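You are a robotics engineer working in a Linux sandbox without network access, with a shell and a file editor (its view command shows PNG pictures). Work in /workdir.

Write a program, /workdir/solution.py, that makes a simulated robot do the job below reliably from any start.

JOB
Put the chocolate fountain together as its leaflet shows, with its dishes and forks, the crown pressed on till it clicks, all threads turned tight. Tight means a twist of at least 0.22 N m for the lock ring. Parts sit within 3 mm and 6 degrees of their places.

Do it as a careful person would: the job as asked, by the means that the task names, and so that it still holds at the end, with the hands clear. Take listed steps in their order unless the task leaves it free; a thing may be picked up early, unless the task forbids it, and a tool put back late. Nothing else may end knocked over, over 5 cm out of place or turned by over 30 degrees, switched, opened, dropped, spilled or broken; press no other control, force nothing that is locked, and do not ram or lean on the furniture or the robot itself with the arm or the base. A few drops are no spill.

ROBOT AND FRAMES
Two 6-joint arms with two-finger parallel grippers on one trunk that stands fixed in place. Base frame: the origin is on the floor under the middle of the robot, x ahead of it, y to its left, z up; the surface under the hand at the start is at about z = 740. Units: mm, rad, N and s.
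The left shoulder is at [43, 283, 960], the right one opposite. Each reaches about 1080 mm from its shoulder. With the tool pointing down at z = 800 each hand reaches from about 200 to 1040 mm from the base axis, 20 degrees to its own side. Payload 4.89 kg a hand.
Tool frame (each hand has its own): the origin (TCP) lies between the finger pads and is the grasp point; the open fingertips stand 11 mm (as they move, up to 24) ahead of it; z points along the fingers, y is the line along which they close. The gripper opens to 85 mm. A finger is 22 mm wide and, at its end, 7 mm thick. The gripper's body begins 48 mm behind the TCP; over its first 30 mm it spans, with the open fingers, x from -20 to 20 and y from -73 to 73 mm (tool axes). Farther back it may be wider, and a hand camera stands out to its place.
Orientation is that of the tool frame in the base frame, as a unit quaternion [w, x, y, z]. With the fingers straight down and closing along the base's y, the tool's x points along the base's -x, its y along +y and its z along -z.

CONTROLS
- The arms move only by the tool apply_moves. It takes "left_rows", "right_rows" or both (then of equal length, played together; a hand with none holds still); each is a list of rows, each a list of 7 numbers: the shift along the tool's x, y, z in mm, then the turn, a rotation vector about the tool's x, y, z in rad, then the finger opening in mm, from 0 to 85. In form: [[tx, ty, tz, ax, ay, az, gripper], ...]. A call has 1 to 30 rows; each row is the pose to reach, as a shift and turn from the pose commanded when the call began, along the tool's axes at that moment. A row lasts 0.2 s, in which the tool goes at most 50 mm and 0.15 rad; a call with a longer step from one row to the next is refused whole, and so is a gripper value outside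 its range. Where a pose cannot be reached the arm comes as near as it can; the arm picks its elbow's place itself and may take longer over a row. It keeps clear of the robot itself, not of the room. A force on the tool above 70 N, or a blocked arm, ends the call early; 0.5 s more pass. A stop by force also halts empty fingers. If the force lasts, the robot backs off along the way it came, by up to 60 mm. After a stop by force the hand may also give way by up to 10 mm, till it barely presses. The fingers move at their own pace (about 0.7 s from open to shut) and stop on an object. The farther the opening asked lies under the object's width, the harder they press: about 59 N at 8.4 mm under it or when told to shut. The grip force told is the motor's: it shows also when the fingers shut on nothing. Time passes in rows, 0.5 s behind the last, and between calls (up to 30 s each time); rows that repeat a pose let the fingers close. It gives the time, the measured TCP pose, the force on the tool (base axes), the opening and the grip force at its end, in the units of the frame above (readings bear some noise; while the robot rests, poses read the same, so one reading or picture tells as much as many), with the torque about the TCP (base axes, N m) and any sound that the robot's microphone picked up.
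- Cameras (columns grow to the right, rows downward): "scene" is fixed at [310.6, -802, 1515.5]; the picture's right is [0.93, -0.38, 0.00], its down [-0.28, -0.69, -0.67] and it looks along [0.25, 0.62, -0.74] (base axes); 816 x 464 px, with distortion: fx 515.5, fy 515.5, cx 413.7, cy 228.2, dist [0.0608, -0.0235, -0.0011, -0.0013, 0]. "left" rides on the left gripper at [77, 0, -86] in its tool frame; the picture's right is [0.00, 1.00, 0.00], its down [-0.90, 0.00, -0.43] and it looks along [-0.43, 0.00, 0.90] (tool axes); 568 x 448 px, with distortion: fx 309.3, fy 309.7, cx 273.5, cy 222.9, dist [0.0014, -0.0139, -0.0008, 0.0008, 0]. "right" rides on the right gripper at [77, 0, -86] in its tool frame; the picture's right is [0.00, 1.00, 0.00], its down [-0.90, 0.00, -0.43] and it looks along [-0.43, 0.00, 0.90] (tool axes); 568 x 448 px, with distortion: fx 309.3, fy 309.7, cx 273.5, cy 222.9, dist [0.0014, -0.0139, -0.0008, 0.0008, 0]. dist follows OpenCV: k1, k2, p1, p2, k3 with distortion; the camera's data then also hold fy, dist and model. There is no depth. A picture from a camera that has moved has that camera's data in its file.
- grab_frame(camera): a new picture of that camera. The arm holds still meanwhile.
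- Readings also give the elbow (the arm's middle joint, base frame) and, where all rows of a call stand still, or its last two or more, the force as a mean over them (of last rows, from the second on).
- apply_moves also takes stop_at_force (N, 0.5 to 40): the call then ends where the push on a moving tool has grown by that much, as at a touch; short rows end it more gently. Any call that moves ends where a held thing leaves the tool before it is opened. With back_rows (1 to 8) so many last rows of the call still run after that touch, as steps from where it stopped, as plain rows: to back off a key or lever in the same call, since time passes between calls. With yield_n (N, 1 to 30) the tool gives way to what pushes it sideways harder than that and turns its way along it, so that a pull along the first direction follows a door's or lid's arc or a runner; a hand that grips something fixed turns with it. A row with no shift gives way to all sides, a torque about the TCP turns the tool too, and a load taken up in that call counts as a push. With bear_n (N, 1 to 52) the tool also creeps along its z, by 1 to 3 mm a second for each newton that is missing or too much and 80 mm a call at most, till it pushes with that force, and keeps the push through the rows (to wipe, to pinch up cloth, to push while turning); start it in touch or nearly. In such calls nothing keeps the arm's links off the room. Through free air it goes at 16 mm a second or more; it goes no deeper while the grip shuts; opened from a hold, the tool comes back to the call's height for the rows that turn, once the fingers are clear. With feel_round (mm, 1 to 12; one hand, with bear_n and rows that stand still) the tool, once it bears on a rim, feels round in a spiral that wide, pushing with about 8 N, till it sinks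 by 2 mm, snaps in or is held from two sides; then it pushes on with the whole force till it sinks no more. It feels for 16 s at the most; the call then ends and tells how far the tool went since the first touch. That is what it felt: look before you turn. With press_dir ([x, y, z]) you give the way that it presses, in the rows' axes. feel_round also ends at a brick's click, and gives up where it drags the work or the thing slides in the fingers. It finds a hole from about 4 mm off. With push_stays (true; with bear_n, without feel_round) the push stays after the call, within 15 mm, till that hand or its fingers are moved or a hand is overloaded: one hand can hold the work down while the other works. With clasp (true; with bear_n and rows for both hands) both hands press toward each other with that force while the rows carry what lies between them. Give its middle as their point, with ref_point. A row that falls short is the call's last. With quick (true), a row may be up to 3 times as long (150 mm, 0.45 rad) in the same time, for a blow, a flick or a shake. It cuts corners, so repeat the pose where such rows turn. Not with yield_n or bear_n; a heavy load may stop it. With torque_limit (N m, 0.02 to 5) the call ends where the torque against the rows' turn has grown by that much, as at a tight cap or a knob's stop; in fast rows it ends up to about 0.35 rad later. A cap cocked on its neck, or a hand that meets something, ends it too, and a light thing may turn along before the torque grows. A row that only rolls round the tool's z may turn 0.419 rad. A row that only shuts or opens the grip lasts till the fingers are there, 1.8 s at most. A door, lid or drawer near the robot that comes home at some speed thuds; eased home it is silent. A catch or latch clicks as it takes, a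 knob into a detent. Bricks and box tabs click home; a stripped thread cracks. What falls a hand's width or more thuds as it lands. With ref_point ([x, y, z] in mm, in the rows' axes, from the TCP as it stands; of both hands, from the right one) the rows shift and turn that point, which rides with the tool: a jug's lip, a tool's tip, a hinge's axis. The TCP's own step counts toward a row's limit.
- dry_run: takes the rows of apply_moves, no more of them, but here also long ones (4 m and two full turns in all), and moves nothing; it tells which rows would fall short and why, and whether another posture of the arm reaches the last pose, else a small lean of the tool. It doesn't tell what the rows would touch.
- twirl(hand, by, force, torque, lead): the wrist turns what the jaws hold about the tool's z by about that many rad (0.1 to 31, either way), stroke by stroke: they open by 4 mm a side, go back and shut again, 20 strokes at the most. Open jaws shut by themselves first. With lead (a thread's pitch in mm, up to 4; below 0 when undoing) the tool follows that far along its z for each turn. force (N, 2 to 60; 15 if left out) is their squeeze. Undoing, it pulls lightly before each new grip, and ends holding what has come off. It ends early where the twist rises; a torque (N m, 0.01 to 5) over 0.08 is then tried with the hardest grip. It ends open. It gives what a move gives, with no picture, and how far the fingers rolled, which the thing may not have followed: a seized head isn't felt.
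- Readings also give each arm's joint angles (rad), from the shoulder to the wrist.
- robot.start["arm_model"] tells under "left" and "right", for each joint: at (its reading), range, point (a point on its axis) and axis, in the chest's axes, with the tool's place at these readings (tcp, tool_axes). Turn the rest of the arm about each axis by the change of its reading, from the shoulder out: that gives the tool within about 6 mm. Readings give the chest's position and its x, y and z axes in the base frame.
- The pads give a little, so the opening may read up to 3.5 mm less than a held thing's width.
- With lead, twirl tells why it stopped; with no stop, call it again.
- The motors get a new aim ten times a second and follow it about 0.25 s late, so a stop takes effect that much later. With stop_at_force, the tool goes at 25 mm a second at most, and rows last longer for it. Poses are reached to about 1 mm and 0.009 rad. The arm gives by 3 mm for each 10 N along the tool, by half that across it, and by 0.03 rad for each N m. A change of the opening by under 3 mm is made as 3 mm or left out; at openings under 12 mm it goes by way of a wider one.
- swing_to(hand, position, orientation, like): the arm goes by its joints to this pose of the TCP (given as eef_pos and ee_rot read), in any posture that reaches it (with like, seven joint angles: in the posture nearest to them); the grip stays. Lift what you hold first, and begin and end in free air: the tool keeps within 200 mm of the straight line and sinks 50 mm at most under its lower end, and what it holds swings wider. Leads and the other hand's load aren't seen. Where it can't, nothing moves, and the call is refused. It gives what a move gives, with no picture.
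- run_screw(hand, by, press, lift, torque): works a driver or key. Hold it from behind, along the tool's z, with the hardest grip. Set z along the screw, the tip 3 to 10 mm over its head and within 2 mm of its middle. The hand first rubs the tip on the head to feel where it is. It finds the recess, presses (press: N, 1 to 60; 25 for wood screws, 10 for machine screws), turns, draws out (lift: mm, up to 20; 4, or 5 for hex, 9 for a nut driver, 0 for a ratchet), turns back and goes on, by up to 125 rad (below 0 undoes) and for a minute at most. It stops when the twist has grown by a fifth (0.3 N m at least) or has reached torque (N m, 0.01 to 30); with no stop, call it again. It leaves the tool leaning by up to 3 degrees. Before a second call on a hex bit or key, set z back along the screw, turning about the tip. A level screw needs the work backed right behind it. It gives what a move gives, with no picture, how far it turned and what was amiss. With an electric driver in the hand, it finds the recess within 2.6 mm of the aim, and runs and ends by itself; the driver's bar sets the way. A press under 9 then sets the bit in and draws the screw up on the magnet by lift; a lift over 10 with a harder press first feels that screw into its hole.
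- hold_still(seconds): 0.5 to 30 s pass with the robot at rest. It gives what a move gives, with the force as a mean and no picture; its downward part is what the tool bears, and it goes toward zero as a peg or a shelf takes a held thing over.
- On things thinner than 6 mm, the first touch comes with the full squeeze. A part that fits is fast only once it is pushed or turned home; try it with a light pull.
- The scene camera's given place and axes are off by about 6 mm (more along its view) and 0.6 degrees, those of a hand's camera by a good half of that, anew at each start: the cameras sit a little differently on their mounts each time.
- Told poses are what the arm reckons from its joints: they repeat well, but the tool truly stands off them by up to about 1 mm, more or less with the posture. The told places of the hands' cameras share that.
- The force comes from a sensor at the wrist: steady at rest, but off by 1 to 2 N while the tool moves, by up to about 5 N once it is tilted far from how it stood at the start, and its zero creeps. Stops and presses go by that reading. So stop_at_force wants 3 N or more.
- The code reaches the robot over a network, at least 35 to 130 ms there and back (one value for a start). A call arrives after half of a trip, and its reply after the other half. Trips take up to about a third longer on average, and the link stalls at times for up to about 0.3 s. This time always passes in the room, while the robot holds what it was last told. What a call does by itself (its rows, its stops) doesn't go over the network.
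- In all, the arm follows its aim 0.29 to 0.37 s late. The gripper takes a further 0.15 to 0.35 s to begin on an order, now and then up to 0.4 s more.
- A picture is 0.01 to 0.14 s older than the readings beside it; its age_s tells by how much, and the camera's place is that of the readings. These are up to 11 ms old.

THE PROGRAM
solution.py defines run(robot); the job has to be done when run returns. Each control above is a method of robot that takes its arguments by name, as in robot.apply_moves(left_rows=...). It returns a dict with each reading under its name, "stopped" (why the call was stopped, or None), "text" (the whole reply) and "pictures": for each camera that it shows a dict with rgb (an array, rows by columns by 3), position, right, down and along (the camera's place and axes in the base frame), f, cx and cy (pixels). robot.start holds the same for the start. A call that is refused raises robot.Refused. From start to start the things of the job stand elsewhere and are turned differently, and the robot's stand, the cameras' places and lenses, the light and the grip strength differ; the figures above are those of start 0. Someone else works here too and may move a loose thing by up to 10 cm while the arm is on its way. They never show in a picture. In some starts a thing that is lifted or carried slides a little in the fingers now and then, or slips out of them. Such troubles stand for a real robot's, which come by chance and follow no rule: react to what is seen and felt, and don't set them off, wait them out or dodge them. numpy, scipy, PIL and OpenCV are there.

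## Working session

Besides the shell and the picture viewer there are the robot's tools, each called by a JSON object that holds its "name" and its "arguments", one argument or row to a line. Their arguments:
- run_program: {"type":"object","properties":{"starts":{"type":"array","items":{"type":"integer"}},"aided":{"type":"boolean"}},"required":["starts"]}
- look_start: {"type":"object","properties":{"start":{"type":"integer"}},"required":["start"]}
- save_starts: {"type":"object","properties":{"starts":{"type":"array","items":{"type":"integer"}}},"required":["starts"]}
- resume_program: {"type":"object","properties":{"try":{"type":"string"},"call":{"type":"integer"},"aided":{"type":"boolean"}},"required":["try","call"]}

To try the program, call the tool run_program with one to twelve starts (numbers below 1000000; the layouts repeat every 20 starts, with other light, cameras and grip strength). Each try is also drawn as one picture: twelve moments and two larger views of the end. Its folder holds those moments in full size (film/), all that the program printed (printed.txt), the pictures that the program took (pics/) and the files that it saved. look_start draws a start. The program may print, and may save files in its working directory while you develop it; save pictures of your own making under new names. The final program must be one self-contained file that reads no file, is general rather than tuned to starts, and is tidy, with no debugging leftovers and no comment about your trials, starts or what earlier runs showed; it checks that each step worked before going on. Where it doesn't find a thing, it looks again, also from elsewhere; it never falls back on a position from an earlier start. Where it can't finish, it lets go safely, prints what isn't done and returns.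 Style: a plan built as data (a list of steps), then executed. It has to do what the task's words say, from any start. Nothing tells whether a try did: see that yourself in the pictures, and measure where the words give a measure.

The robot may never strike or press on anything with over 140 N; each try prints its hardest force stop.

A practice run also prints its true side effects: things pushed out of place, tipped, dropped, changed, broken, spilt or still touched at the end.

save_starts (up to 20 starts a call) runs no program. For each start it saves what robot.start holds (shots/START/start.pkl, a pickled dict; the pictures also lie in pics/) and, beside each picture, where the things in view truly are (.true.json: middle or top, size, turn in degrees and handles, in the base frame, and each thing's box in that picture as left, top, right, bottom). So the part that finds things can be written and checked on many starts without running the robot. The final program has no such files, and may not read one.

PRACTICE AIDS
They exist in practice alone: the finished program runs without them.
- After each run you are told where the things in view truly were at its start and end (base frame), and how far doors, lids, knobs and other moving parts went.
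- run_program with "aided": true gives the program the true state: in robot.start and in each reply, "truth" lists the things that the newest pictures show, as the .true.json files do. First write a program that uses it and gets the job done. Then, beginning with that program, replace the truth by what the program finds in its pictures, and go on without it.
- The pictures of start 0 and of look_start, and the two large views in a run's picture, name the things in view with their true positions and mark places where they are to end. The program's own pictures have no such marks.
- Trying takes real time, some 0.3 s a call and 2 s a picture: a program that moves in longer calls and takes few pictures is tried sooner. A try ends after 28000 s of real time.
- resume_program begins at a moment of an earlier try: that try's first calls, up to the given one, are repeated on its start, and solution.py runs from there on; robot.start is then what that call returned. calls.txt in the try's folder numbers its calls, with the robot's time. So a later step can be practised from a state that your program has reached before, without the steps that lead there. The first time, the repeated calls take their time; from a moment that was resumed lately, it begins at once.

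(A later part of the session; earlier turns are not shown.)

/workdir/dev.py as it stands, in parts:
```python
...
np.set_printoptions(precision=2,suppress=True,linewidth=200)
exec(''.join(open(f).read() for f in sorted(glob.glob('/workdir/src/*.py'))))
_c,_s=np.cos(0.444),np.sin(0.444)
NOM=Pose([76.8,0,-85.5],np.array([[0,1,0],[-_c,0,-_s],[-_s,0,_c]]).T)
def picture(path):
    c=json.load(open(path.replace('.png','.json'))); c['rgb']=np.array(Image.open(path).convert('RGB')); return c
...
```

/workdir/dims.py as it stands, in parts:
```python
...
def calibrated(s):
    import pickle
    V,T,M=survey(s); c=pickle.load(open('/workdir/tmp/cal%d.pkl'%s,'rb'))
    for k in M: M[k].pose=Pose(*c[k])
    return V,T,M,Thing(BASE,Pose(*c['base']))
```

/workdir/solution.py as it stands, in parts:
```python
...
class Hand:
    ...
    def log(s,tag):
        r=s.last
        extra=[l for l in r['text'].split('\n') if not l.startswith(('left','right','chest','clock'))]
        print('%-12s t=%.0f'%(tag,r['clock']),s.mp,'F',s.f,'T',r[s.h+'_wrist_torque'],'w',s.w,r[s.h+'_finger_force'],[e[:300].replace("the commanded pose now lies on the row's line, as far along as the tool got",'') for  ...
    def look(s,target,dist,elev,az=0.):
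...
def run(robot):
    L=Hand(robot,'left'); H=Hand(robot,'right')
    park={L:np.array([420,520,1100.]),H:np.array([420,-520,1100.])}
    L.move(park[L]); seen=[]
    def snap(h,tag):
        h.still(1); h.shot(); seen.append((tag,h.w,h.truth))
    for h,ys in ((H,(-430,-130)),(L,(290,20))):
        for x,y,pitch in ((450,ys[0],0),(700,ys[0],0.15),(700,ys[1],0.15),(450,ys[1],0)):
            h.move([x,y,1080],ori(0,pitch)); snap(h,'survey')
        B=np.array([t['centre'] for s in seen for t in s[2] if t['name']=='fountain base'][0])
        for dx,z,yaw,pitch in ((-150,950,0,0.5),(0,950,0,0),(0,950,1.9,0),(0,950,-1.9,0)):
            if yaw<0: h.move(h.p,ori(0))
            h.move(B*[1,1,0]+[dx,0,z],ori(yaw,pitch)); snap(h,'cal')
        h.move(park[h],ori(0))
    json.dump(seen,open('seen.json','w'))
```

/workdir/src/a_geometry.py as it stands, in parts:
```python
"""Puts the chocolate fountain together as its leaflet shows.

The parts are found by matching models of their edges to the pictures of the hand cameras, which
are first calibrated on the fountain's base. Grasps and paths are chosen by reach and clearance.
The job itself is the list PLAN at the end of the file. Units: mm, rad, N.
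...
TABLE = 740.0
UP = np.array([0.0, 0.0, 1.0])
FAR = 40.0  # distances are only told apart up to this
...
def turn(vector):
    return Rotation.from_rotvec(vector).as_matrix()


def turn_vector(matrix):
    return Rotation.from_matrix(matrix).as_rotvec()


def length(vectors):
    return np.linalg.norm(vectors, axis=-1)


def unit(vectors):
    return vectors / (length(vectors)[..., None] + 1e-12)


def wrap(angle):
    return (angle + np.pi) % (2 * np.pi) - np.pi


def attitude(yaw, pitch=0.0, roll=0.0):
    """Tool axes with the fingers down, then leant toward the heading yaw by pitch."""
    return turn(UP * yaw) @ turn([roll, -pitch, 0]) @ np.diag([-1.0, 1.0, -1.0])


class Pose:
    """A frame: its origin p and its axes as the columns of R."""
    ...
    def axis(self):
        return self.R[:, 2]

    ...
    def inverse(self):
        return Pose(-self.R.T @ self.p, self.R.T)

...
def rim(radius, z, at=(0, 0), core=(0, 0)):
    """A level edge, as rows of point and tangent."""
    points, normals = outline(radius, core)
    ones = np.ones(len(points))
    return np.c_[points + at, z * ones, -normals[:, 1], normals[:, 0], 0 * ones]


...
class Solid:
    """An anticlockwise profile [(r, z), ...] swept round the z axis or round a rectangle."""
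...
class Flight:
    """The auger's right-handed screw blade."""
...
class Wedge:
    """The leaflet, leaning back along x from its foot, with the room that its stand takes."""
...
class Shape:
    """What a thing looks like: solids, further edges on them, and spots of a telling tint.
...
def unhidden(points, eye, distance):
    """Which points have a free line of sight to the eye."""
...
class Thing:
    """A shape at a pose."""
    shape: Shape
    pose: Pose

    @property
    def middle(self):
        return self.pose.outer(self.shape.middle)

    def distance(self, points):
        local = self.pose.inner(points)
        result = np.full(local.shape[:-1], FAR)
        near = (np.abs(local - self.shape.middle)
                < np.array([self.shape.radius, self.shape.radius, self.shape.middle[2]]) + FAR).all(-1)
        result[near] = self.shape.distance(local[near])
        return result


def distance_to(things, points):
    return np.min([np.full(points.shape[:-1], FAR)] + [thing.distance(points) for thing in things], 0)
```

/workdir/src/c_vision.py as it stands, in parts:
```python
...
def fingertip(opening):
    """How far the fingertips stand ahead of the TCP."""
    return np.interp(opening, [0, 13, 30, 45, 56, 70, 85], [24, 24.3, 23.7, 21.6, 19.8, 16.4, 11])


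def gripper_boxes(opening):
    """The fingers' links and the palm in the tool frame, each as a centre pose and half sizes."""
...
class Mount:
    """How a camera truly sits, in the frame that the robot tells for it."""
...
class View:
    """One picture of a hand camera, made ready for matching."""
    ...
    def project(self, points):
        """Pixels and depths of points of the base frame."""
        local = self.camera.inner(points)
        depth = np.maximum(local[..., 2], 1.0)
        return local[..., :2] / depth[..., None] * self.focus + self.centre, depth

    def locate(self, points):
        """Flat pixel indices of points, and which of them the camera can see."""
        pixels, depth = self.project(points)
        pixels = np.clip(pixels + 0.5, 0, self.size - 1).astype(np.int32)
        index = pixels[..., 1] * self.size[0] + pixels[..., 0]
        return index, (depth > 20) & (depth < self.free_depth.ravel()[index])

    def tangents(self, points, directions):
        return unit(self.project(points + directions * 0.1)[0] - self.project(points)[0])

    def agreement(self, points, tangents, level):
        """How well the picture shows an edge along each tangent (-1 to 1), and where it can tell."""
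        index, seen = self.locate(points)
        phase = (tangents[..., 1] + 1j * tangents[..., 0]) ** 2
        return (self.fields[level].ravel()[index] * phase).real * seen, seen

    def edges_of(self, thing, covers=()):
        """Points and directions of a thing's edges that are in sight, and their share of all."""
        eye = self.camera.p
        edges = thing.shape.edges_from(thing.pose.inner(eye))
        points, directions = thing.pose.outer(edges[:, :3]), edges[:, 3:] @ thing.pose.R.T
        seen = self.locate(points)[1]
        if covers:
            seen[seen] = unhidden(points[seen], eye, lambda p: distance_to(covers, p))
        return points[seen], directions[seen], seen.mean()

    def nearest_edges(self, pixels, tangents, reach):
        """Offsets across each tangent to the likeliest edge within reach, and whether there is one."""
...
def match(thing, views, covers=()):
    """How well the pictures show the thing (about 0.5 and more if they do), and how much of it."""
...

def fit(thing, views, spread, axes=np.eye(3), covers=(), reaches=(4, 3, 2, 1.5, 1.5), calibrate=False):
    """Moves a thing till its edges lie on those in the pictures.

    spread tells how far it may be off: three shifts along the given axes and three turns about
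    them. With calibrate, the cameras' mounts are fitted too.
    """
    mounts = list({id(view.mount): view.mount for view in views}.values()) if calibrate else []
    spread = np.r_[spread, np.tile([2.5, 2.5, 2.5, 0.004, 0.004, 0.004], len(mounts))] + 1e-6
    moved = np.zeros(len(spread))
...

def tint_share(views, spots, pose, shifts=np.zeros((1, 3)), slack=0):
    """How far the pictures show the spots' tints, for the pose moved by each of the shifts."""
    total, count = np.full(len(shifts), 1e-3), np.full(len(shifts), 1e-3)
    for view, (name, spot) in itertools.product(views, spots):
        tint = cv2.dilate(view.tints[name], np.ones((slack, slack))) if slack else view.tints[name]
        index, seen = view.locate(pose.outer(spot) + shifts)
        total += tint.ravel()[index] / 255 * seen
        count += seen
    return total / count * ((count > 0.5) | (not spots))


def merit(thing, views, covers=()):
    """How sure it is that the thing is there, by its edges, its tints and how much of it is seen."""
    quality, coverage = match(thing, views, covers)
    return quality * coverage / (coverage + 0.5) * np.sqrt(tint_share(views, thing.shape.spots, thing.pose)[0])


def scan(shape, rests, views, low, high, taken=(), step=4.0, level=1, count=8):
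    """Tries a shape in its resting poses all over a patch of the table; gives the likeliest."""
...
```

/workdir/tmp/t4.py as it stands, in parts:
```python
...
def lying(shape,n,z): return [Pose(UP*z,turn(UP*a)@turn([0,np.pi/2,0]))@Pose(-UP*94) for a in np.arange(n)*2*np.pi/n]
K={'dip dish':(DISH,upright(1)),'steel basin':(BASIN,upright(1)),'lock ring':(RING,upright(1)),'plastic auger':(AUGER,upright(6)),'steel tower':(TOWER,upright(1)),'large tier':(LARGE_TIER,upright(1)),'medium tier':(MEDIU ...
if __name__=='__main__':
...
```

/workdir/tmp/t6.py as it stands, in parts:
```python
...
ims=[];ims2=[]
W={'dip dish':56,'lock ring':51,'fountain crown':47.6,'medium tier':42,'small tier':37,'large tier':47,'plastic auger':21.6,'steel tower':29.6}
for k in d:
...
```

View /workdir/tmp/m.png

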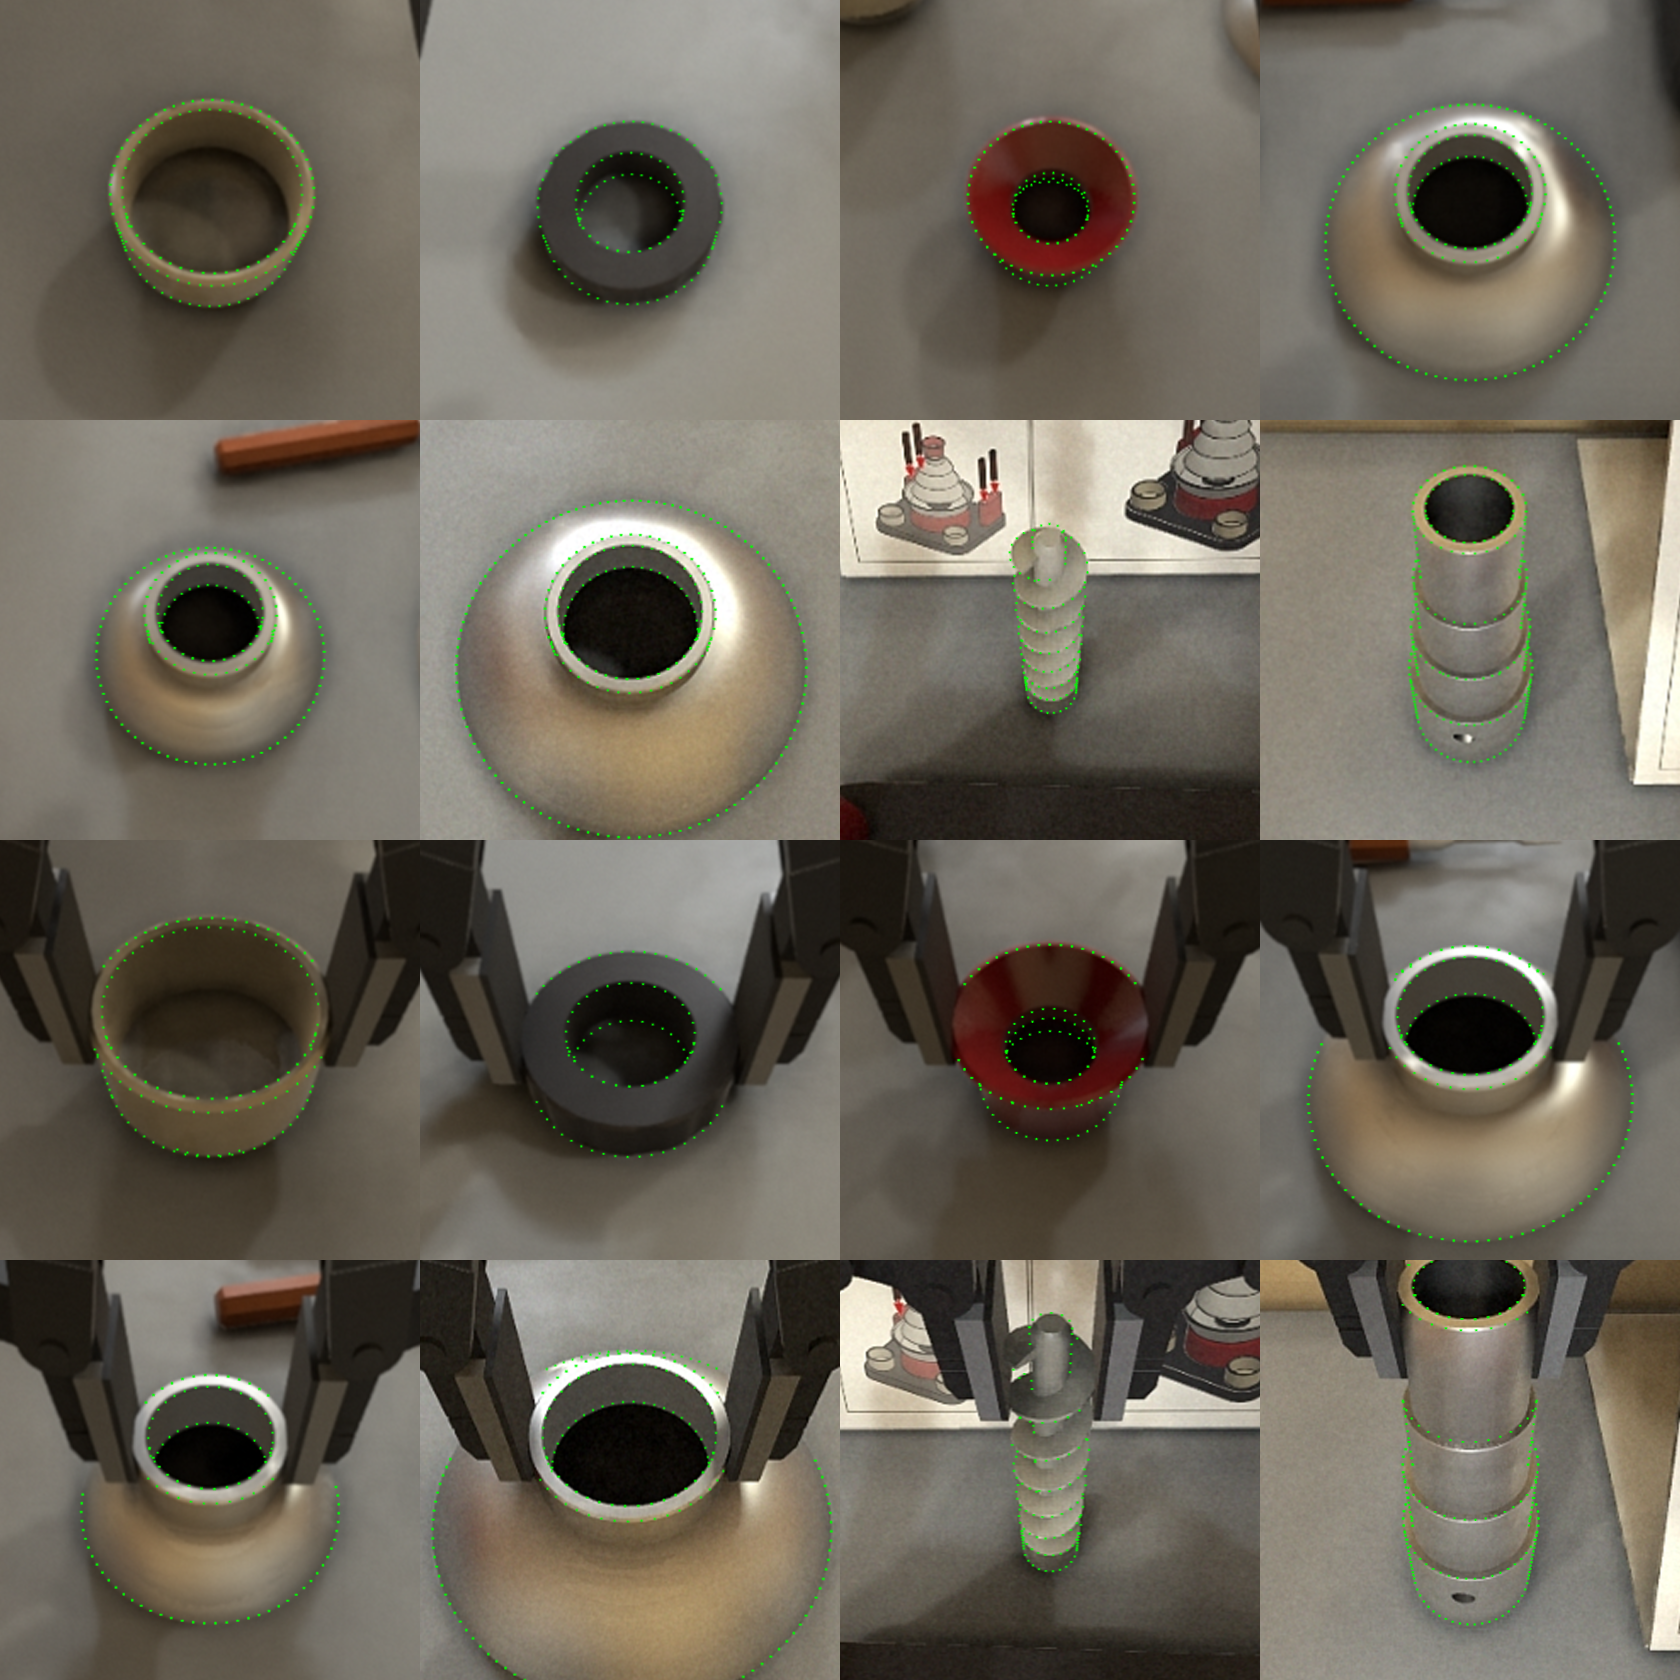

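```bash
cd /workdir; cat > src/b_shapes.py <<'E'
# ---------------------------------------------------------------- the things of the job

class Part(Shape):
    """A kind of loose part, with its axis along z and its foot at z = 0.

    width: what lies between the pads that hold it; band: the heights that the pads may cover;
    tilts: the leans of its axis in which it can rest on the table, the usual one first.
    """

    def __init__(self, name, count, width, band, tilts, *looks):
        super().__init__(*looks)
        self.name, self.count, self.width, self.band, self.tilts = name, count, width, band, tilts
        self.round = not any(isinstance(solid, Flight) for solid in self.solids)

    def rests(self, tilts):
        """Poses on a table at z = 0, with the mark over the origin."""
        for tilt in tilts:
            tipped = turn([0, tilt, 0])
            origin = -tipped @ self.mark[1] * [1, 1, 0] - UP * (self.hull @ tipped[2]).min()
            headings = int(20 + self.height / 3) if 0.1 < tilt < 3 else 1
            spins = 1 if self.round else 6 if headings == 1 else 3
            for heading, spin in itertools.product(circle(headings), circle(spins)):
                yield Pose(R=turn(UP * heading)) @ Pose(origin, tipped @ turn(UP * spin))


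def circle(count):
    return np.arange(count) * 2 * np.pi / count


def post(radius, low, high):
    return [(0, low), (radius, low), (radius, high), (0, high)]


def ring_of(tint, radius, z):
    return [(tint, (radius * np.cos(a), radius * np.sin(a), z)) for a in circle(4)]


def tier(name, dome, inner):
    """A dome, given from its edge inward, with a collar 12 mm high on top."""
    outer, foot = dome[-1]
    top = foot + 12
    under = [(r - 2.5, max(z - 2.5, 0)) for r, z in reversed(dome[:-2])]
    solid = Solid(dome + [(outer, top), (inner, top), (inner, foot - 2)] + under)
    return Part(name, 1, 2 * outer, (foot + 2, top), [0], [solid],
                [rim(*dome[0]), rim(outer, top), rim(inner, top)], ('busy', (0, 0, top)))


WELLS = [(-83, -68.2), (83, -68.2)]
HOLES = [(-94, 80), (-94, 38), (94, 80), (94, 38)]
HOLDERS = [(-93.9, 59), (93.9, 59)]

BASE = Shape(
    [Solid(post(31.5, 2.4, 22.9), core=(86, 70)),
     Solid([(0, 23), (66, 23), (63.1, 58.3), (58, 62), (0, 62)]),
     Solid(post(14.9, 62, 92.8)),
     Solid(post(3.2, 93, 106.5)),
     *(Solid(post(11.6, 23, 83.1), at, (0, 23.1)) for at in HOLDERS)],
    [*(rim(22.9, 22.3, at) for at in WELLS),
     *(rim(11.6, z, at, (0, 23.1)) for at in HOLDERS for z in (23, 83.1))],
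    ('red', (*HOLDERS[0], 80)),
    [*(('red', (*at, 80)) for at in 2 * HOLDERS), *ring_of('dark', 92, 23)])
LEAFLET = Shape(
    [Wedge(420, 297, np.radians(60), 240)], [], ('white', (5, 0, 8)),
    [('white', (s / 2, y, s * 0.866)) for s in (6, 100, 200, 290) for y in (0, -204, 204)])
DISH = Part(
    'dish', 2, 56, (14, 35), [0, np.pi / 2],
    [Solid([(0, 0), (22, 0), (22, 8), (27.6, 12), (28, 35), (24.7, 35), (24.7, 14), (19, 10), (0, 10)])],
    [rim(28, 35), rim(24.7, 35)], ('busy', (0, 0, 35)))
BASIN = Part(
    'basin', 1, 3.2, (13, 31), [0],
    [Solid([(15.7, 0), (63, 0), (76.5, 31.5), (73, 31.5), (61.3, 3), (15.7, 3)])],
    [rim(76.5, 31.5), rim(72.2, 30.3), rim(61.3, 3.3), rim(15.7, 3)], ('busy', (0, 0, 3)))
RING = Part(
    'lock ring', 1, 51, (3, 14), [0],
    [Solid([(15, 0), (25.5, 0), (25.5, 14), (15, 14)])], [rim(15, 14)],
    ('dark', (0, 0, 7)), ring_of('dark', 20, 14))
AUGER = Part(
    'auger', 1, 21.6, (78, 106), [0, np.pi / 2],
    [Solid([(0, 0), (10.5, 0), (10.5, 16), (4.5, 16), (4.5, 114), (0, 114)]), Flight(11, 16, 19, 104, 2)],
    [rim(10.5, 16)], ('busy', (0, 0, 60)))
TOWER = Part(
    'tower', 1, 29.6, (104, 131), [0, 1.66],
    [Solid([(19, 0), (22.8, 0), (22.8, 40), (19.8, 40), (19.8, 70.5), (17.1, 70.5), (17.1, 100),
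            (14.9, 100), (14.8, 131.7), (11.4, 131.7), (11.4, 30)])],
    [rim(22.8, 40), rim(19.8, 70.5), rim(17.1, 100), rim(14.8, 131.7), rim(11.4, 131.7)],
    ('busy', (0, 0, 120)))
LARGE_TIER = tier('large tier', [(56.9, 0), (50, 8.5), (40, 17), (30, 21.5), (23.7, 22)], 19.9)
MEDIUM_TIER = tier('medium tier', [(46.9, 0), (41, 7.5), (33, 15), (25, 19.5), (21.1, 20)], 17.2)
SMALL_TIER = tier('small tier', [(37, 0), (33, 6.5), (27, 13.5), (21.5, 17.5), (18.8, 18)], 14.9)
CROWN = Part(
    'crown', 1, 47.6, (12, 32), [0, 1.39],
    [Solid([(15, 0), (19.5, 0), (19.5, 17), (23.5, 25), (21, 25), (11.2, 14.5), (15, 11)])],
    [rim(23.5, 25), rim(11.2, 14.5)], ('red', (0, 0, 20)), ring_of('red', 18, 21))
FORK = Part(
    'fork', 4, 12.4, (94, 114), [np.pi / 2],
    [Solid([(0, 0), (1.5, 0), (1.5, 44), (3, 44), (3, 56), (6.3, 56), (6.3, 132), (0, 132)])], [],
    ('orange', (0, 0, 94)),
    [*(('orange', (0, 0, z)) for z in (60, 76, 94, 112, 128)), *(('plain', (0, 0, z)) for z in (25, 46, 143))])
PARTS = [DISH, BASIN, RING, AUGER, TOWER, LARGE_TIER, MEDIUM_TIER, SMALL_TIER, CROWN, FORK]


E
python3 - <<'E'
p='/workdir/src/c_vision.py'; s=open(p).read()
a=s.index('def fit('); b=s.index('def tint_share')
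s=s[:a]+'''def fit(things, views, spread, axes=np.eye(3), covers=(), reaches=(4, 3, 2, 1.5, 1.5), calibrate=False):
    """Moves things, as one body, till their edges lie on those in the pictures.

    spread tells how far they may be off: three shifts along the given axes and three turns about
    them. With calibrate, the cameras' mounts are fitted too.
    """
    mounts = list({id(view.mount): view.mount for view in views}.values()) if calibrate else []
    spread = np.r_[spread, np.tile([2.5, 2.5, 2.5, 0.004, 0.004, 0.004], len(mounts))] + 1e-6
    moved = np.zeros(len(spread))
    for reach in reaches:
        pivot, rows, offsets = things[0].middle, [np.zeros((0, len(spread)))], [np.zeros(0)]
        for view, thing in itertools.product(views, things):
            points, directions, _ = view.edges_of(thing, [*covers, *things])
            if len(points) < 5:
                continue
            camera, pixels = view.camera, view.project(points)[0]
            normals, offset, found = view.nearest_edges(pixels, view.tangents(points, directions), reach)
            local, scaled = camera.inner(points), normals * view.focus
            slopes = np.c_[scaled, -(scaled * local[:, :2]).sum(1) / local[:, 2]] / local[:, 2:]
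            world, row = slopes @ camera.R.T, np.zeros((len(points), len(spread)))
            row[:, :6] = np.c_[world @ axes, np.cross(points - pivot, world) @ axes]
            if calibrate:
                first = 6 + 6 * mounts.index(view.mount)
                row[:, first:first + 6] = -np.c_[slopes, np.cross(local, slopes)]
            rows.append(row[found])
            offsets.append(offset[found])
        rows, offsets, step = np.vstack(rows), np.concatenate(offsets), np.zeros(len(spread))
        for _ in range(4):
            weights = 0.5 / (1 + ((offsets - rows @ step) / (reach / 3)) ** 2)
            step = np.linalg.solve(rows.T @ (rows * weights[:, None]) + np.diag(spread ** -2),
                                   rows.T @ (offsets * weights) - moved / spread ** 2)
        moved += step
        motion = Pose(pivot + axes @ step[:3], turn(axes @ step[3:6])) @ Pose(-pivot)
        for thing in things:
            thing.pose = motion @ thing.pose
        for mount, change in zip(mounts, step[6:].reshape(-1, 6)):
            mount.pose = mount.pose @ Pose(change[:3], turn(change[3:]))


'''+s[b:]
s=s.replace('''        if covers:
            seen[seen]''','''        covers = [cover for cover in covers if cover is not thing]
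        if covers:
            seen[seen]''')
s=s.rstrip('\n')+'''


def search(shape, rests, views, low, high, known=(), step=4.0, count=6):
    """Things of this shape on a patch of the table, each with its merit, the surest first."""
    coarse = shape in (BASE, LEAFLET)
    found = []
    for thing in scan(shape, rests, views, low, high, known, step, 2 if coarse else 1, count):
        fit([thing], views, [10, 10, 0, 0, 0, 0.1 if thing.pose.lean > 0.1 else 1], covers=known,
            reaches=(8, 5, 3, 2) if coarse else (3, 2, 1.5))
        if not any(overlap(thing, other) for other in known):
            found.append((merit(thing, views, known), thing))
    return sorted(found, key=lambda entry: -entry[0])


def overlap(thing, other):
    """Whether two things would take the same room on the table."""
    if thing.shape is LEAFLET or other.shape in (BASE, LEAFLET):
        return (other.distance(thing.pose.outer(thing.shape.hull[::7])) < -3).mean() > 0.03
    first, second = (t.pose.outer(np.outer(np.linspace(0.1, 0.9, 9), UP) * t.shape.height)[:, :2]
                     for t in (thing, other))
    return length(first[:, None] - second).min() < 0.6 * (thing.shape.radius + other.shape.radius)


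class Cloud:
    """An obstacle made of balls of one radius."""

    def __init__(self, centres, radius):
        self.tree, self.radius = cKDTree(np.vstack([centres, [[0, 0, -1e4]]])), radius

    def distance(self, points):
        reach = self.tree.query(points, distance_upper_bound=FAR + self.radius)[0]
        return np.minimum(reach - self.radius, FAR)


def find_clutter(views, known):
    """Other things on the table: the room that looks coloured from every side and is no part."""
    cells = np.stack(np.meshgrid(np.arange(300, 1200, 9.0), np.arange(-750, 750, 9.0),
                                 TABLE + np.arange(6, 160, 10.0), indexing='ij'), -1)
    coloured, plain = np.zeros(cells.shape[:3]), np.zeros(cells.shape[:3])
    for view in views:
        mask = cv2.dilate(view.tints['colour'], np.ones((5, 5))) > 128
        labels = cv2.connectedComponents(mask.astype(np.uint8))[1]
        backdrop = mask & np.isin(labels, labels[view.free_depth < 500])
        index, seen = view.locate(cells)
        coloured += seen & (mask & ~backdrop).ravel()[index]
        plain += seen & ~mask.ravel()[index]
    solid = (coloured >= 2) & (plain <= 0.2 * coloured)
    solid[..., 2:] &= np.logical_and.accumulate(solid[..., 1:-1], -1)
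    return Cloud(cells[solid][distance_to(known, cells[solid]) > 14], 6)


'''
open(p,'w').write(s)
E
cat > src/d_arm.py <<'E'
# ---------------------------------------------------------------- the arms

class Setback(Exception):
    """Something went otherwise than planned; the step has to look anew and try again."""


class Impasse(Exception):
    """The job can't go on."""


def gripper_balls(opening):
    """The hand as balls (x, y, z, radius) in the tool frame, and how many of them are the pads."""
    groups = []
    for box, half in gripper_boxes(opening):
        radius = half.min()
        grid = [np.linspace(radius - h, h - radius, int(np.ceil((h - radius) / radius - 0.2)) + 1) for h in half]
        centres = box.outer(list(itertools.product(*grid)))
        groups.append(np.c_[centres, np.full(len(centres), radius)])
    housing = [(0, 0, z, 42) for z in range(-120, -300, -30)]
    camera = [(82, 0, -97, 26), (50, 0, -105, 22), (-42, 0, -100, 24)]
    return np.vstack(groups + [housing, camera]), sum(map(len, groups[:4]))


def attitude_angles(R):
    """Yaw, pitch and roll of tool axes; the inverse of attitude."""
    flipped = R @ attitude(0)
    yaw = np.arctan2(flipped[1, 0] - flipped[0, 1], flipped[0, 0] + flipped[1, 1])
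    swing = turn_vector(turn(-UP * yaw) @ flipped)
    return np.array([yaw, -swing[1], swing[0]])


def between(start, goal, step, twist=0.14):
    """Poses on the straight way from start (left out) to goal."""
    shift, swing = goal.p - start.p, turn_vector(goal.R @ start.R.T)
    count = max(1, int(np.ceil(max(length(shift) / step, length(swing) / twist))))
    return [Pose(start.p + shift * k / count, turn(swing * k / count) @ start.R) for k in range(1, count + 1)]


class Arm:
    """One arm with its gripper and camera."""

    def __init__(self, robot, side):
        self.robot, self.side, self.sign = robot, side, 1 if side == 'left' else -1
        self.shoulder = np.array(robot.start['chest position']) + [60, 420 * self.sign, 0]
        self.home = Pose([420, 520 * self.sign, 1100], attitude(0))
        self.mount, self.opening = Mount(), 85.0
        self.held = None  # the Thing in the fingers, its pose in the tool frame
        self.read(robot.start)
        self.aim, self.readings = self.tool, 3

    def read(self, reply):
        w, x, y, z = reply[self.side + '_ee_rot']
        self.tool = Pose(reply[self.side + '_eef_pos'], Rotation.from_quat([x, y, z, w]).as_matrix())
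        self.width = reply[self.side + '_width']

    def follow(self, reply, aim):
        """Keeps track of the commanded pose, from which the rows count; aim is None if it is unknown."""
        self.read(reply)
        known = aim is not None and length(self.tool.p - aim.p) < 3
        aim = aim or self.aim
        self.readings = self.readings + 1 if known else 1
        swing = turn_vector(self.tool.R @ aim.R.T)
        share = 1 if length(swing) > 0.02 else min(1 / self.readings, 0.2)
        self.aim = Pose(aim.p + (self.tool.p - aim.p) / self.readings, turn(swing * share) @ aim.R)

    def play(self, poses, **options):
        """Moves through the poses. Only a stop that the options ask for counts as in order."""
        for first in range(0, len(poses), 30):
            batch = poses[first:first + 30]
            steps = [self.aim.inverse() @ pose for pose in batch]
            rows = np.array([[*step.p, *turn_vector(step.R), self.opening] for step in steps])
            reply = self.robot.apply_moves(**{self.side + '_rows': rows.tolist()}, **options)
            self.follow(reply, None if reply['stopped'] or 'bear_n' in options else batch[-1])
            said(self, reply, options)  #dev
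            if self.held and self.width < self.held.shape.width - min(4, self.held.shape.width / 2):
                raise Setback(f'the {self.held.shape.name} slipped out of the fingers')
            if reply['stopped']:
                if not options:
                    raise Setback(f'a move was stopped: {reply["stopped"]}')
                break
        return reply

    def glide(self, goal, step=20):
        self.play(between(self.aim, goal, step))

    def creep(self, goal, force=8):
        """Goes slowly toward goal, till it gets there or touches something."""
        return bool(self.play(between(self.aim, goal, 4, 0.02), stop_at_force=force)['stopped'])

    def bear_down(self, force, **options):
        return self.play([self.aim] * 3, bear_n=force, press_dir=(-UP @ self.aim.R).tolist(), **options)

    def set_fingers(self, opening):
        self.opening = float(np.clip(opening, 0, 85))
        self.play([self.aim] * 2)

    def look(self):
        reply = self.robot.grab_frame(camera=self.side)
        self.read(reply)
        view = View(reply['pictures'][self.side], self.tool, self.width, self.mount)
        shot(self, view, reply)  #dev
        return view

    def posture(self, places, axes):
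        """For tool poses: the arm's spare reach, its last joint's angle, and balls round its links."""
        along = axes[:, :, 2]
        wrist = places - 242 * along
        out = wrist - self.shoulder
        heading = np.arctan2(out[:, 1], out[:, 0]) + self.sign * np.arcsin(134 / np.maximum(length(out[:, :2]), 135))
        side = np.c_[-np.sin(heading), np.cos(heading), 0 * heading]
        ahead = unit(np.cross(along, side))
        bend = wrist - 100 * ahead
        forearm_end = bend + 134 * self.sign * side
        span = forearm_end - self.shoulder
        stretch = np.clip(length(span), 100, 816)[:, None]
        part = (stretch ** 2 + 425 ** 2 - 392 ** 2) / (2 * stretch)
        elbow = self.shoulder + unit(span) * part + np.cross(unit(span), side) * np.sqrt(425 ** 2 - part ** 2)
        spare = np.min([812 - length(span), length(out[:, :2]) - 260, np.minimum(bend, wrist)[:, 0] - 90,
                        (0.92 - np.abs((along * side).sum(1))) * 400], 0)
        roll = np.arctan2((ahead * axes[:, :, 1]).sum(1), -(ahead * axes[:, :, 0]).sum(1))
        links = [(bend - 25 * ahead, wrist, 4), (forearm_end + 25 * self.sign * side, bend, 5), (elbow, forearm_end, 10)]
        return spare, roll, np.concatenate([np.linspace(a, b, n, axis=1) for a, b, n in links], 1)

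    def balls(self, poses, opening, load=None):
        """For tool poses: centres and radii of balls round hand, load and arm, pads first; and posture."""
        hand, pads = gripper_balls(opening)
        if load:
            hull = load.pose.outer(load.shape.hull[::max(1, len(load.shape.hull) // 150)])
            hand = np.vstack([hand, np.c_[hull, np.zeros(len(hull))]])
        places, axes = np.array([pose.p for pose in poses]), np.array([pose.R for pose in poses])
        spare, roll, links = self.posture(places, axes)
        centres = np.concatenate([places[:, None] + hand[:, :3] @ axes.transpose(0, 2, 1), links], 1)
        return centres, np.r_[hand[:, 3], np.full(links.shape[1], 47.0)], pads, spare, roll


# ---------------------------------------------------------------- choosing poses and ways

ROLL_LIMIT = 2.9


class Level:
    """Everything below a height, as an obstacle."""

    def __init__(self, height):
        self.height = height

    def distance(self, points):
        return points[..., 2] - self.height


def gaps(obstacle, centres, radii):
    """The free room between each ball and an obstacle. Large balls are probed near their skin."""
    probes = np.vstack([np.eye(3), -np.eye(3)])
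    result = obstacle.distance(centres) - radii
    large = radii > 20
    inset = (radii[large] - 12)[:, None, None]
    skin = obstacle.distance(centres[..., large, None, :] + probes * inset).min(-1) - 12
    near = result[..., large] + radii[large] < FAR - 1
    result[..., large] = np.where(near, result[..., large], skin)
    result[..., ~large] = np.where(result[..., ~large] + radii[~large] < FAR - 1, result[..., ~large], FAR)
    return result


def strain(arm, poses, rise, opening, obstacles, target=None, load=None):
    """How ill each pose, and the way straight down to it from rise above, suits the arm.

    Under 1 is easy; inf is out of reach or in collision. The pads may touch the target.
    """
    cost = np.zeros(len(poses))
    for lift in sorted({rise, *np.arange(0, rise, 30)}, reverse=True):
        live = np.flatnonzero(np.isfinite(cost))
        if not len(live):
            break
        centres, radii, pads, spare, roll = arm.balls([poses[i] + UP * lift for i in live], opening, load)
        here = np.where((spare > 0) & (np.abs(roll) < ROLL_LIMIT), 2 * np.exp(-np.abs(spare) / 25)
                        + np.exp((np.abs(roll) - ROLL_LIMIT) * 4) + 0.03 * np.abs(roll), np.inf)
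        able = np.isfinite(here)
        for obstacle in obstacles:
            room = gaps(obstacle, centres[able], radii)
            tips, rest = room[:, :pads].min(1), room[:, pads:].min(1)
            if obstacle is target:
                here[able] += 10 * np.exp(-rest / 2.5)
            elif isinstance(obstacle, Cloud):
                here[able] += 10 * np.exp(-np.minimum(tips, rest) / 8)
            else:
                touch = 0 if isinstance(obstacle, Level) else np.where(tips > 0, 5 * np.exp(-np.abs(tips) / 2.5), np.inf)
                here[able] += touch + np.where(rest > 1, 10 * np.exp(-np.abs(rest) / 7), np.inf)
        cost[live] = np.maximum(cost[live], here)
    return cost


def route(start, goal, stops, swing):
    """Poses from start by way of the stops to goal; the tool turns between the first and last stop."""
    places = np.array([start.p, *stops, goal.p])
    legs = length(np.diff(places[1:-1], axis=0)) + 1
    shares = np.r_[0, 0, np.cumsum(legs) / legs.sum(), 1]
    angles, poses = attitude_angles(start.R), []
    for a, b, low, high in zip(places, places[1:], shares, shares[1:]):
        count = int(np.ceil(max(length(b - a) / 35, np.abs(swing).sum() * (high - low) / 0.14)))
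        poses += [Pose(a + (b - a) * k, attitude(*(angles + swing * (low + (high - low) * k))))
                  for k in np.arange(1, count + 1) / max(count, 1)]
    return poses or [goal]


def find_way(arm, goal, obstacles, margin=22):
    """The shortest of some simple ways to goal that keeps the margin, else the one with most room."""
    def room(poses):
        centres, radii, _, spare, roll = arm.balls(poses, arm.width, arm.held)
        if spare.min() < least_spare or np.abs(np.diff(roll)).max(initial=0) > 1:
            return -np.inf
        return min(gaps(obstacle, centres, radii).min() for obstacle in obstacles)

    start = arm.aim
    least_spare = min(0, arm.balls([start, goal], arm.width)[3].min() - 1)
    margin = min(margin, room([start]) - 1, room([goal]) - 1)
    short = attitude_angles(goal.R) - attitude_angles(start.R)
    short[0] = wrap(short[0])
    swings = [short, short - [np.copysign(2 * np.pi, short[0]), 0, 0]]
    ways = []
    for top in max(start.p[2], goal.p[2]) + np.array([0, 40, 80, 130, 190, 260]):
        for z0, z1 in itertools.product({start.p[2], top}, {goal.p[2], top}):
            first, last = np.r_[start.p[:2], z0], np.r_[goal.p[:2], z1]
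            ways.append([first, last])
            ways += [[first, np.r_[(first + last)[:2] / 2 + 130 * np.array([np.cos(a), np.sin(a)]), top], last]
                     for a in circle(6)]
    ways.sort(key=lambda stops: length(np.diff([start.p, *stops, goal.p], axis=0)).sum() + 60 * len(stops))
    best = (-np.inf, None)
    for stops, swing in itertools.product(ways, swings):
        poses = route(start, goal, stops, swing)
        best = max(best, (room([start] + poses), poses), key=lambda entry: entry[0])
        if best[0] >= margin:
            break
    note('way', round(best[0], 1), round(margin, 1), len(best[1] or []))  #dev
    if best[0] < min(margin, 4):
        raise Setback('there is no free way for the arm')
    return best[1]


def pinch(point, yaw, pitch, depth, width):
    """The tool pose whose pads, shut to width, lie round a point and reach depth below it."""
    slope, side = np.tan(abs(pitch)) + 1e-6, 1 if pitch >= 0 else -1
    behind = depth * slope
    ahead = min(depth / slope, 22 / np.cos(pitch) - behind)
    corner = point - UP * depth - side * (ahead - behind) / 2 * np.array([np.cos(yaw), np.sin(yaw), 0])
    R = attitude(yaw, pitch)
    return Pose(corner - R @ [11 * side, 0, fingertip(width)], R)


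def grips(thing):
    """Ways to take a part, as (cost, tool poses); the poses of a way differ by a turn about its axis."""
    part, pose = thing.shape, thing.pose
    low, high = part.band
    if pose.lean > 0.6:
        point, yaw = pose.outer(UP * (low + high) / 2), np.arctan2(pose.axis[1], pose.axis[0])
        depth = min(point[2] - TABLE - 1.2, 9)
        for pitch, flip in itertools.product((0.6, 0.785, 0.95), (0, 1)):
            tool = pinch(point, yaw + flip * np.pi, pitch if flip else -pitch, depth, part.width)
            yield 2 * abs(pitch - 0.785) + 2 * flip, [tool]
        return
    if part is BASIN:
        tools = []
        for side in (-1, 1):
            R = attitude(0, 0, -0.4 * side)
            tools.append((0, Pose(np.array([0, 66 * side, low]) - R[:, 2] * fingertip(part.width), R)))
    else:
        tools = [(1.5 * abs(pitch) + 0.3 * (pitch < 0), pinch(UP * (low + high) / 2, 0, pitch, (high - low) / 2, part.width))
                 for pitch in (0, 0.25, 0.45, 0.6, 0.75, 0.9, 1.05, -0.3, -0.55, -0.75, -0.95)]
    upright = Pose(pose.p, righting(pose.axis).T)
    for cost, tool in tools:
        yield cost, [upright @ Pose(R=turn(UP * yaw)) @ tool for yaw in circle(24)]


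def righting(axis):
    """The least turn that sets an axis upright."""
    return turn(unit(np.cross(axis, UP)) * np.arccos(np.clip(axis[2], -1, 1)))


def carrying(tool, load, place, spin=0.0):
    """The pose, turned by spin from the nearest to tool, that holds the load upright with its foot at place."""
    R = turn(UP * spin) @ righting(tool.R @ load.pose.axis) @ tool.R
    return Pose(place - R @ load.pose.p, R)


E
cat > src/e_job.py <<'E'
# ---------------------------------------------------------------- the job

SEEN = 0.2  # the merit from which a thing counts as seen
FLAT = [8, 8, 0, 0, 0, 0.06]  # how a thing that stands on the table may be off
TABLE_CORNERS = (280, -760), (1200, 560)


@dataclass(frozen=True)
class Seat:
    """Where a part belongs."""
    part: Part
    foot: tuple  # in the frame of the fountain's base
    entry: float  # from how far above that it has to come straight down
    proud: float = 0.0  # how much higher it may stay till it is turned or pressed home


class Job:
    """The robot, what it knows of the table, and what it can do there."""

    def __init__(self, robot):
        self.robot = robot
        self.arms = [Arm(robot, 'left'), Arm(robot, 'right')]
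        self.base, self.leaflets, self.clutter = None, [], Cloud(np.zeros((0, 3)), 0)
        self.loose, self.fitted = [], {}
        self.floor = Level(TABLE + 170)  # the hands stay over this till the table is known

    # ------------------------------------------------------------ getting about

    @property
    def fountain(self):
        return [self.base, *self.fitted.values()] if self.base else []

    @property
    def things(self):
        return self.fountain + self.leaflets + self.loose

    def obstacles(self, arm):
        other = self.arms[arm is self.arms[0]]
        parked = Cloud(other.balls([other.home], 85)[0][0], 50)
        return [self.floor, self.clutter, parked, *self.things]

    def place_of(self, seat):
        return self.base.pose.outer(seat.foot)

    def travel(self, arm, goal):
        for other in self.arms:
            if other is not arm:
                self.park(other)
        arm.play(find_way(arm, goal, self.obstacles(arm)))
        if length(arm.tool.p - goal.p) > 3:
            arm.glide(goal)
        if length(arm.tool.p - goal.p) > 4:
            raise Setback('the arm fell short of its goal')

    def park(self, arm):
        if length(arm.aim.p - arm.home.p) > 10:
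            arm.opening = 85.0
            arm.play(find_way(arm, arm.home, [self.floor, self.clutter, *self.things]))

    def look_at(self, point, distance, earlier=()):
        """A picture of a point from a free side, well apart from the earlier views."""
        choices = []
        for arm in self.arms:
            tools, costs = [], []
            for yaw, pitch in itertools.product(circle(12), (-0.2, 0.1, 0.4)):
                sight = attitude(yaw, pitch) @ [-0.43, 0, 0.9]
                eye = point - sight * distance
                if unhidden(point[None] - sight * 30, eye, lambda p: distance_to(self.things, p))[0]:
                    tools.append(Pose(eye - attitude(yaw, pitch) @ [77, 0, -86], attitude(yaw, pitch)))
                    costs.append(length(tools[-1].p - arm.aim.p) / 600
                                 + sum(4 * np.exp(-length(eye - view.camera.p) / 120) for view in earlier))
            if tools:
                costs = costs + strain(arm, tools, 0, 85, [Level(TABLE + 150), *self.obstacles(arm)])
                choices.append((costs.min(), arm, tools[costs.argmin()]))
        cost, arm, tool = min(choices, key=lambda choice: choice[0], default=(np.inf, None, None))
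        if not np.isfinite(cost):
            raise Setback('there is no free place to look from')
        arm.opening = 85.0
        self.travel(arm, tool)
        return arm.look()

    # ------------------------------------------------------------ finding things

    def sweep(self, arm, again=0):
        """Pictures of the arm's half of the table from high above; from other places each time again."""
        outer, inner = (290, 20) if arm.side == 'left' else (-430, -130)
        views = []
        for x, y, pitch in ((450, outer, 0), (700, outer, 0.15), (700, inner, 0.15), (450, inner, 0)):
            yaw = (0, -0.6, 0.6)[again % 3]
            arm.opening = 85.0
            self.travel(arm, Pose([x - 30 * again, y + 130 * yaw, 1080], attitude(yaw, pitch + 0.05 * again)))
            views.append(arm.look())
        return views

    def find_base(self, views):
        rests = [Pose(R=turn(UP * yaw)) for yaw in circle(90)]
        found = search(BASE, rests, views, (330, -420), (980, 420), step=6, count=4)
        note('base', [round(f[0], 2) for f in found])  #dev
        return found[0][1] if found and found[0][0] > SEEN else None

    def find_leaflets(self, views):
        rests = [Pose(R=turn(UP * yaw)) for yaw in np.arange(-0.35, 0.36, 0.035)]
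        self.leaflets = []
        for score, thing in search(LEAFLET, rests, views, (600, -600), (1200, 1000), step=8):
            if score > SEEN and all(length(thing.pose.p - other.pose.p) > 380 for other in self.leaflets):
                self.leaflets.append(thing)
            note('leaflet', round(score, 2), thing.pose.p, thing in self.leaflets)  #dev

    def missing(self, part):
        return part.count - sum(thing.shape is part for thing in self.things)

    def find_parts(self, parts, views, low, high, any_way=False):
        """Adds to the loose things what the pictures show of the parts that are missing."""
        found = []
        for part in filter(self.missing, parts):
            rests = list(part.rests(part.tilts if any_way else part.tilts[:1]))
            found += search(part, rests, views, low, high, self.things, count=3 + 3 * self.missing(part))
        for score, thing in sorted(found, key=lambda entry: -entry[0]):
            if score > SEEN and self.missing(thing.shape) and not any(overlap(thing, other) for other in self.loose):
                self.loose.append(thing)
                note('found', thing.shape.name, round(score, 2), thing.middle, round(thing.pose.lean, 2))  #dev

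    def calibrate(self, arm, views):
        """Fits the arm's camera mount, and the base with it, to pictures of the base from all round."""
        for back, yaw, pitch in ((150, 0, 0.5), (0, 0, 0), (0, 1.9, 0), (0, -1.9, 0)):
            self.travel(arm, Pose(self.base.pose.p + [-back, 0, 210], attitude(yaw, pitch)))
            views.append(arm.look())
        fit([self.base], views, FLAT, reaches=(10, 8, 6, 4, 3, 2, 1.5, 1.5), calibrate=True)
        note('calibrated', match(self.base, views), self.base.pose.p, arm.mount.pose.p)  #dev
        if match(self.base, views[-4:])[0] < 0.4:
            self.base, arm.mount.pose = None, Pose()
            raise Setback('the base is not where it was seen')

    def survey(self, attempt):
        """Finds the base, calibrates both cameras on it, and finds everything else."""
        views = []
        for arm in self.arms:
            own = self.sweep(arm, attempt)
            self.base = self.base or self.find_base(own)
            if not self.base:
                raise Setback('the base is not in sight')
            self.find_leaflets(views + own)
            self.calibrate(arm, own)
            views += own
        self.find_leaflets(views)
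        self.find_parts(PARTS, views, *TABLE_CORNERS)
        self.clutter = find_clutter(views, self.things)
        for part in PARTS:
            self.hunt(part)
        self.floor = Level(TABLE)

    def hunt(self, part, near=None):
        """Looks for a missing part: first round a place, if one is given, then all over the table."""
        views = []
        while near is not None and self.missing(part) and len(views) < 4:
            views.append(self.look_at(np.r_[near[:2], TABLE + 20], 380, views))
            if len(views) % 2 == 0:
                self.find_parts([part], views, near[:2] - 220, near[:2] + 220, any_way=True)
        for again in (1, 2):
            if self.missing(part):
                views = views[-8:] + [view for arm in self.arms for view in self.sweep(arm, again)]
                self.find_parts(PARTS, views, *TABLE_CORNERS, any_way=True)
        if self.missing(part):
            raise Impasse(f'the {part.name} is nowhere to be seen')

    def sight(self, thing, view):
        """Fits a loose thing to a close picture. If it isn't there, it is sought."""
        self.loose.remove(thing)
        part, mark = thing.shape, thing.pose.outer(thing.shape.mark[1])
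        here = Pose(mark * [1, 1, 0] + UP * TABLE)
        spins = circle(1 if part.round else 12)
        rests = [here.inverse() @ thing.pose @ Pose(R=turn(UP * spin)) for spin in spins]
        found = search(part, rests, [view], mark[:2] - 9, mark[:2] + 9.1, self.things, step=1.5, count=2)
        note('sight', part.name, [(round(s, 2), t.middle - thing.middle) for s, t in found], show=(view, [t for _, t in found[:1]]))  #dev
        if not found or found[0][0] < 0.8 * SEEN:
            self.hunt(part, mark)
            raise Setback(f'the {part.name} is not where it was')
        thing.pose = found[0][1].pose
        self.loose.append(thing)

    def sight_fountain(self, view, covers=()):
        """Fits the fountain, as far as it is built, to a picture. If it has been moved, it is sought."""
        before = self.base.pose
        fit(self.fountain, [view], [2, 2, 0, 0, 0, 0.015], covers=covers)
        quality, coverage = match(self.base, [view], [*covers, *self.fountain])
        note('fountain', round(quality, 2), round(coverage, 2), self.base.pose.p - before.p)  #dev
        if quality < 0.25 and coverage > 0.1:
            views = []
            for _ in range(3):
                views.append(self.look_at(before.outer(UP * 230), 260, views))
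            base = self.find_base(views)
            if not base:
                raise Setback('the base is not in sight')
            motion = base.pose @ self.base.pose.inverse()
            for thing in self.fountain:
                thing.pose = motion @ thing.pose
            raise Setback('the fountain is not where it was')

    def sight_load(self, arm, view):
        """Fits the held part to a picture, as it may have slid or swung in the fingers."""
        part, start = arm.held.shape, view.tool @ arm.held.pose
        points, directions, _ = view.edges_of(Thing(part, start))
        pads = view.tool @ Pose([0, 0, 12])
        trials = []
        for x, z, swing in itertools.product(range(-10, 11, 2), range(-8, 17, 2), np.arange(-0.36, 0.37, 0.04)):
            motion = pads @ Pose([x, 0, z], turn([0, swing, 0])) @ pads.inverse()
            moved = motion.outer(points[::3])
            values = view.agreement(moved, view.tangents(moved, directions[::3] @ motion.R.T), 1)[0]
            trials.append((values.sum(), motion @ start))
        found = []
        for pose in [start] + [pose for _, pose in sorted(trials, key=lambda trial: -trial[0])[:4]]:
            thing = Thing(part, pose)
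            sway = 0.04 if part is BASIN else 0.012
            fit([thing], [view], [1.5, 1, 1, sway, 0.03, sway], view.tool.R)
            found.append((match(thing, [view])[0] + 0.03 * (pose is start), thing))
        quality, thing = max(found, key=lambda entry: entry[0])
        note('load', [round(f[0], 2) for f in found], 'moved', (thing.pose.p - start.p) @ view.tool.R, np.degrees(turn_vector(thing.pose.R @ start.R.T) @ view.tool.R), show=(view, [thing, *self.fountain]), check=thing)  #dev
        if quality > SEEN:
            arm.held.pose = view.tool.inverse() @ thing.pose
        return Thing(part, view.tool @ arm.held.pose)

    # ------------------------------------------------------------ handling parts

    @staticmethod
    def gape(part):
        """The opening with which the fingers pass a part."""
        return part.width + (30 if part is BASIN else 14 if part is FORK else 22)

    @staticmethod
    def headroom(thing, tool):
        """How far over a grasp the fingertips are well clear of the thing."""
        top = thing.pose.outer(thing.shape.hull)[:, 2].max()
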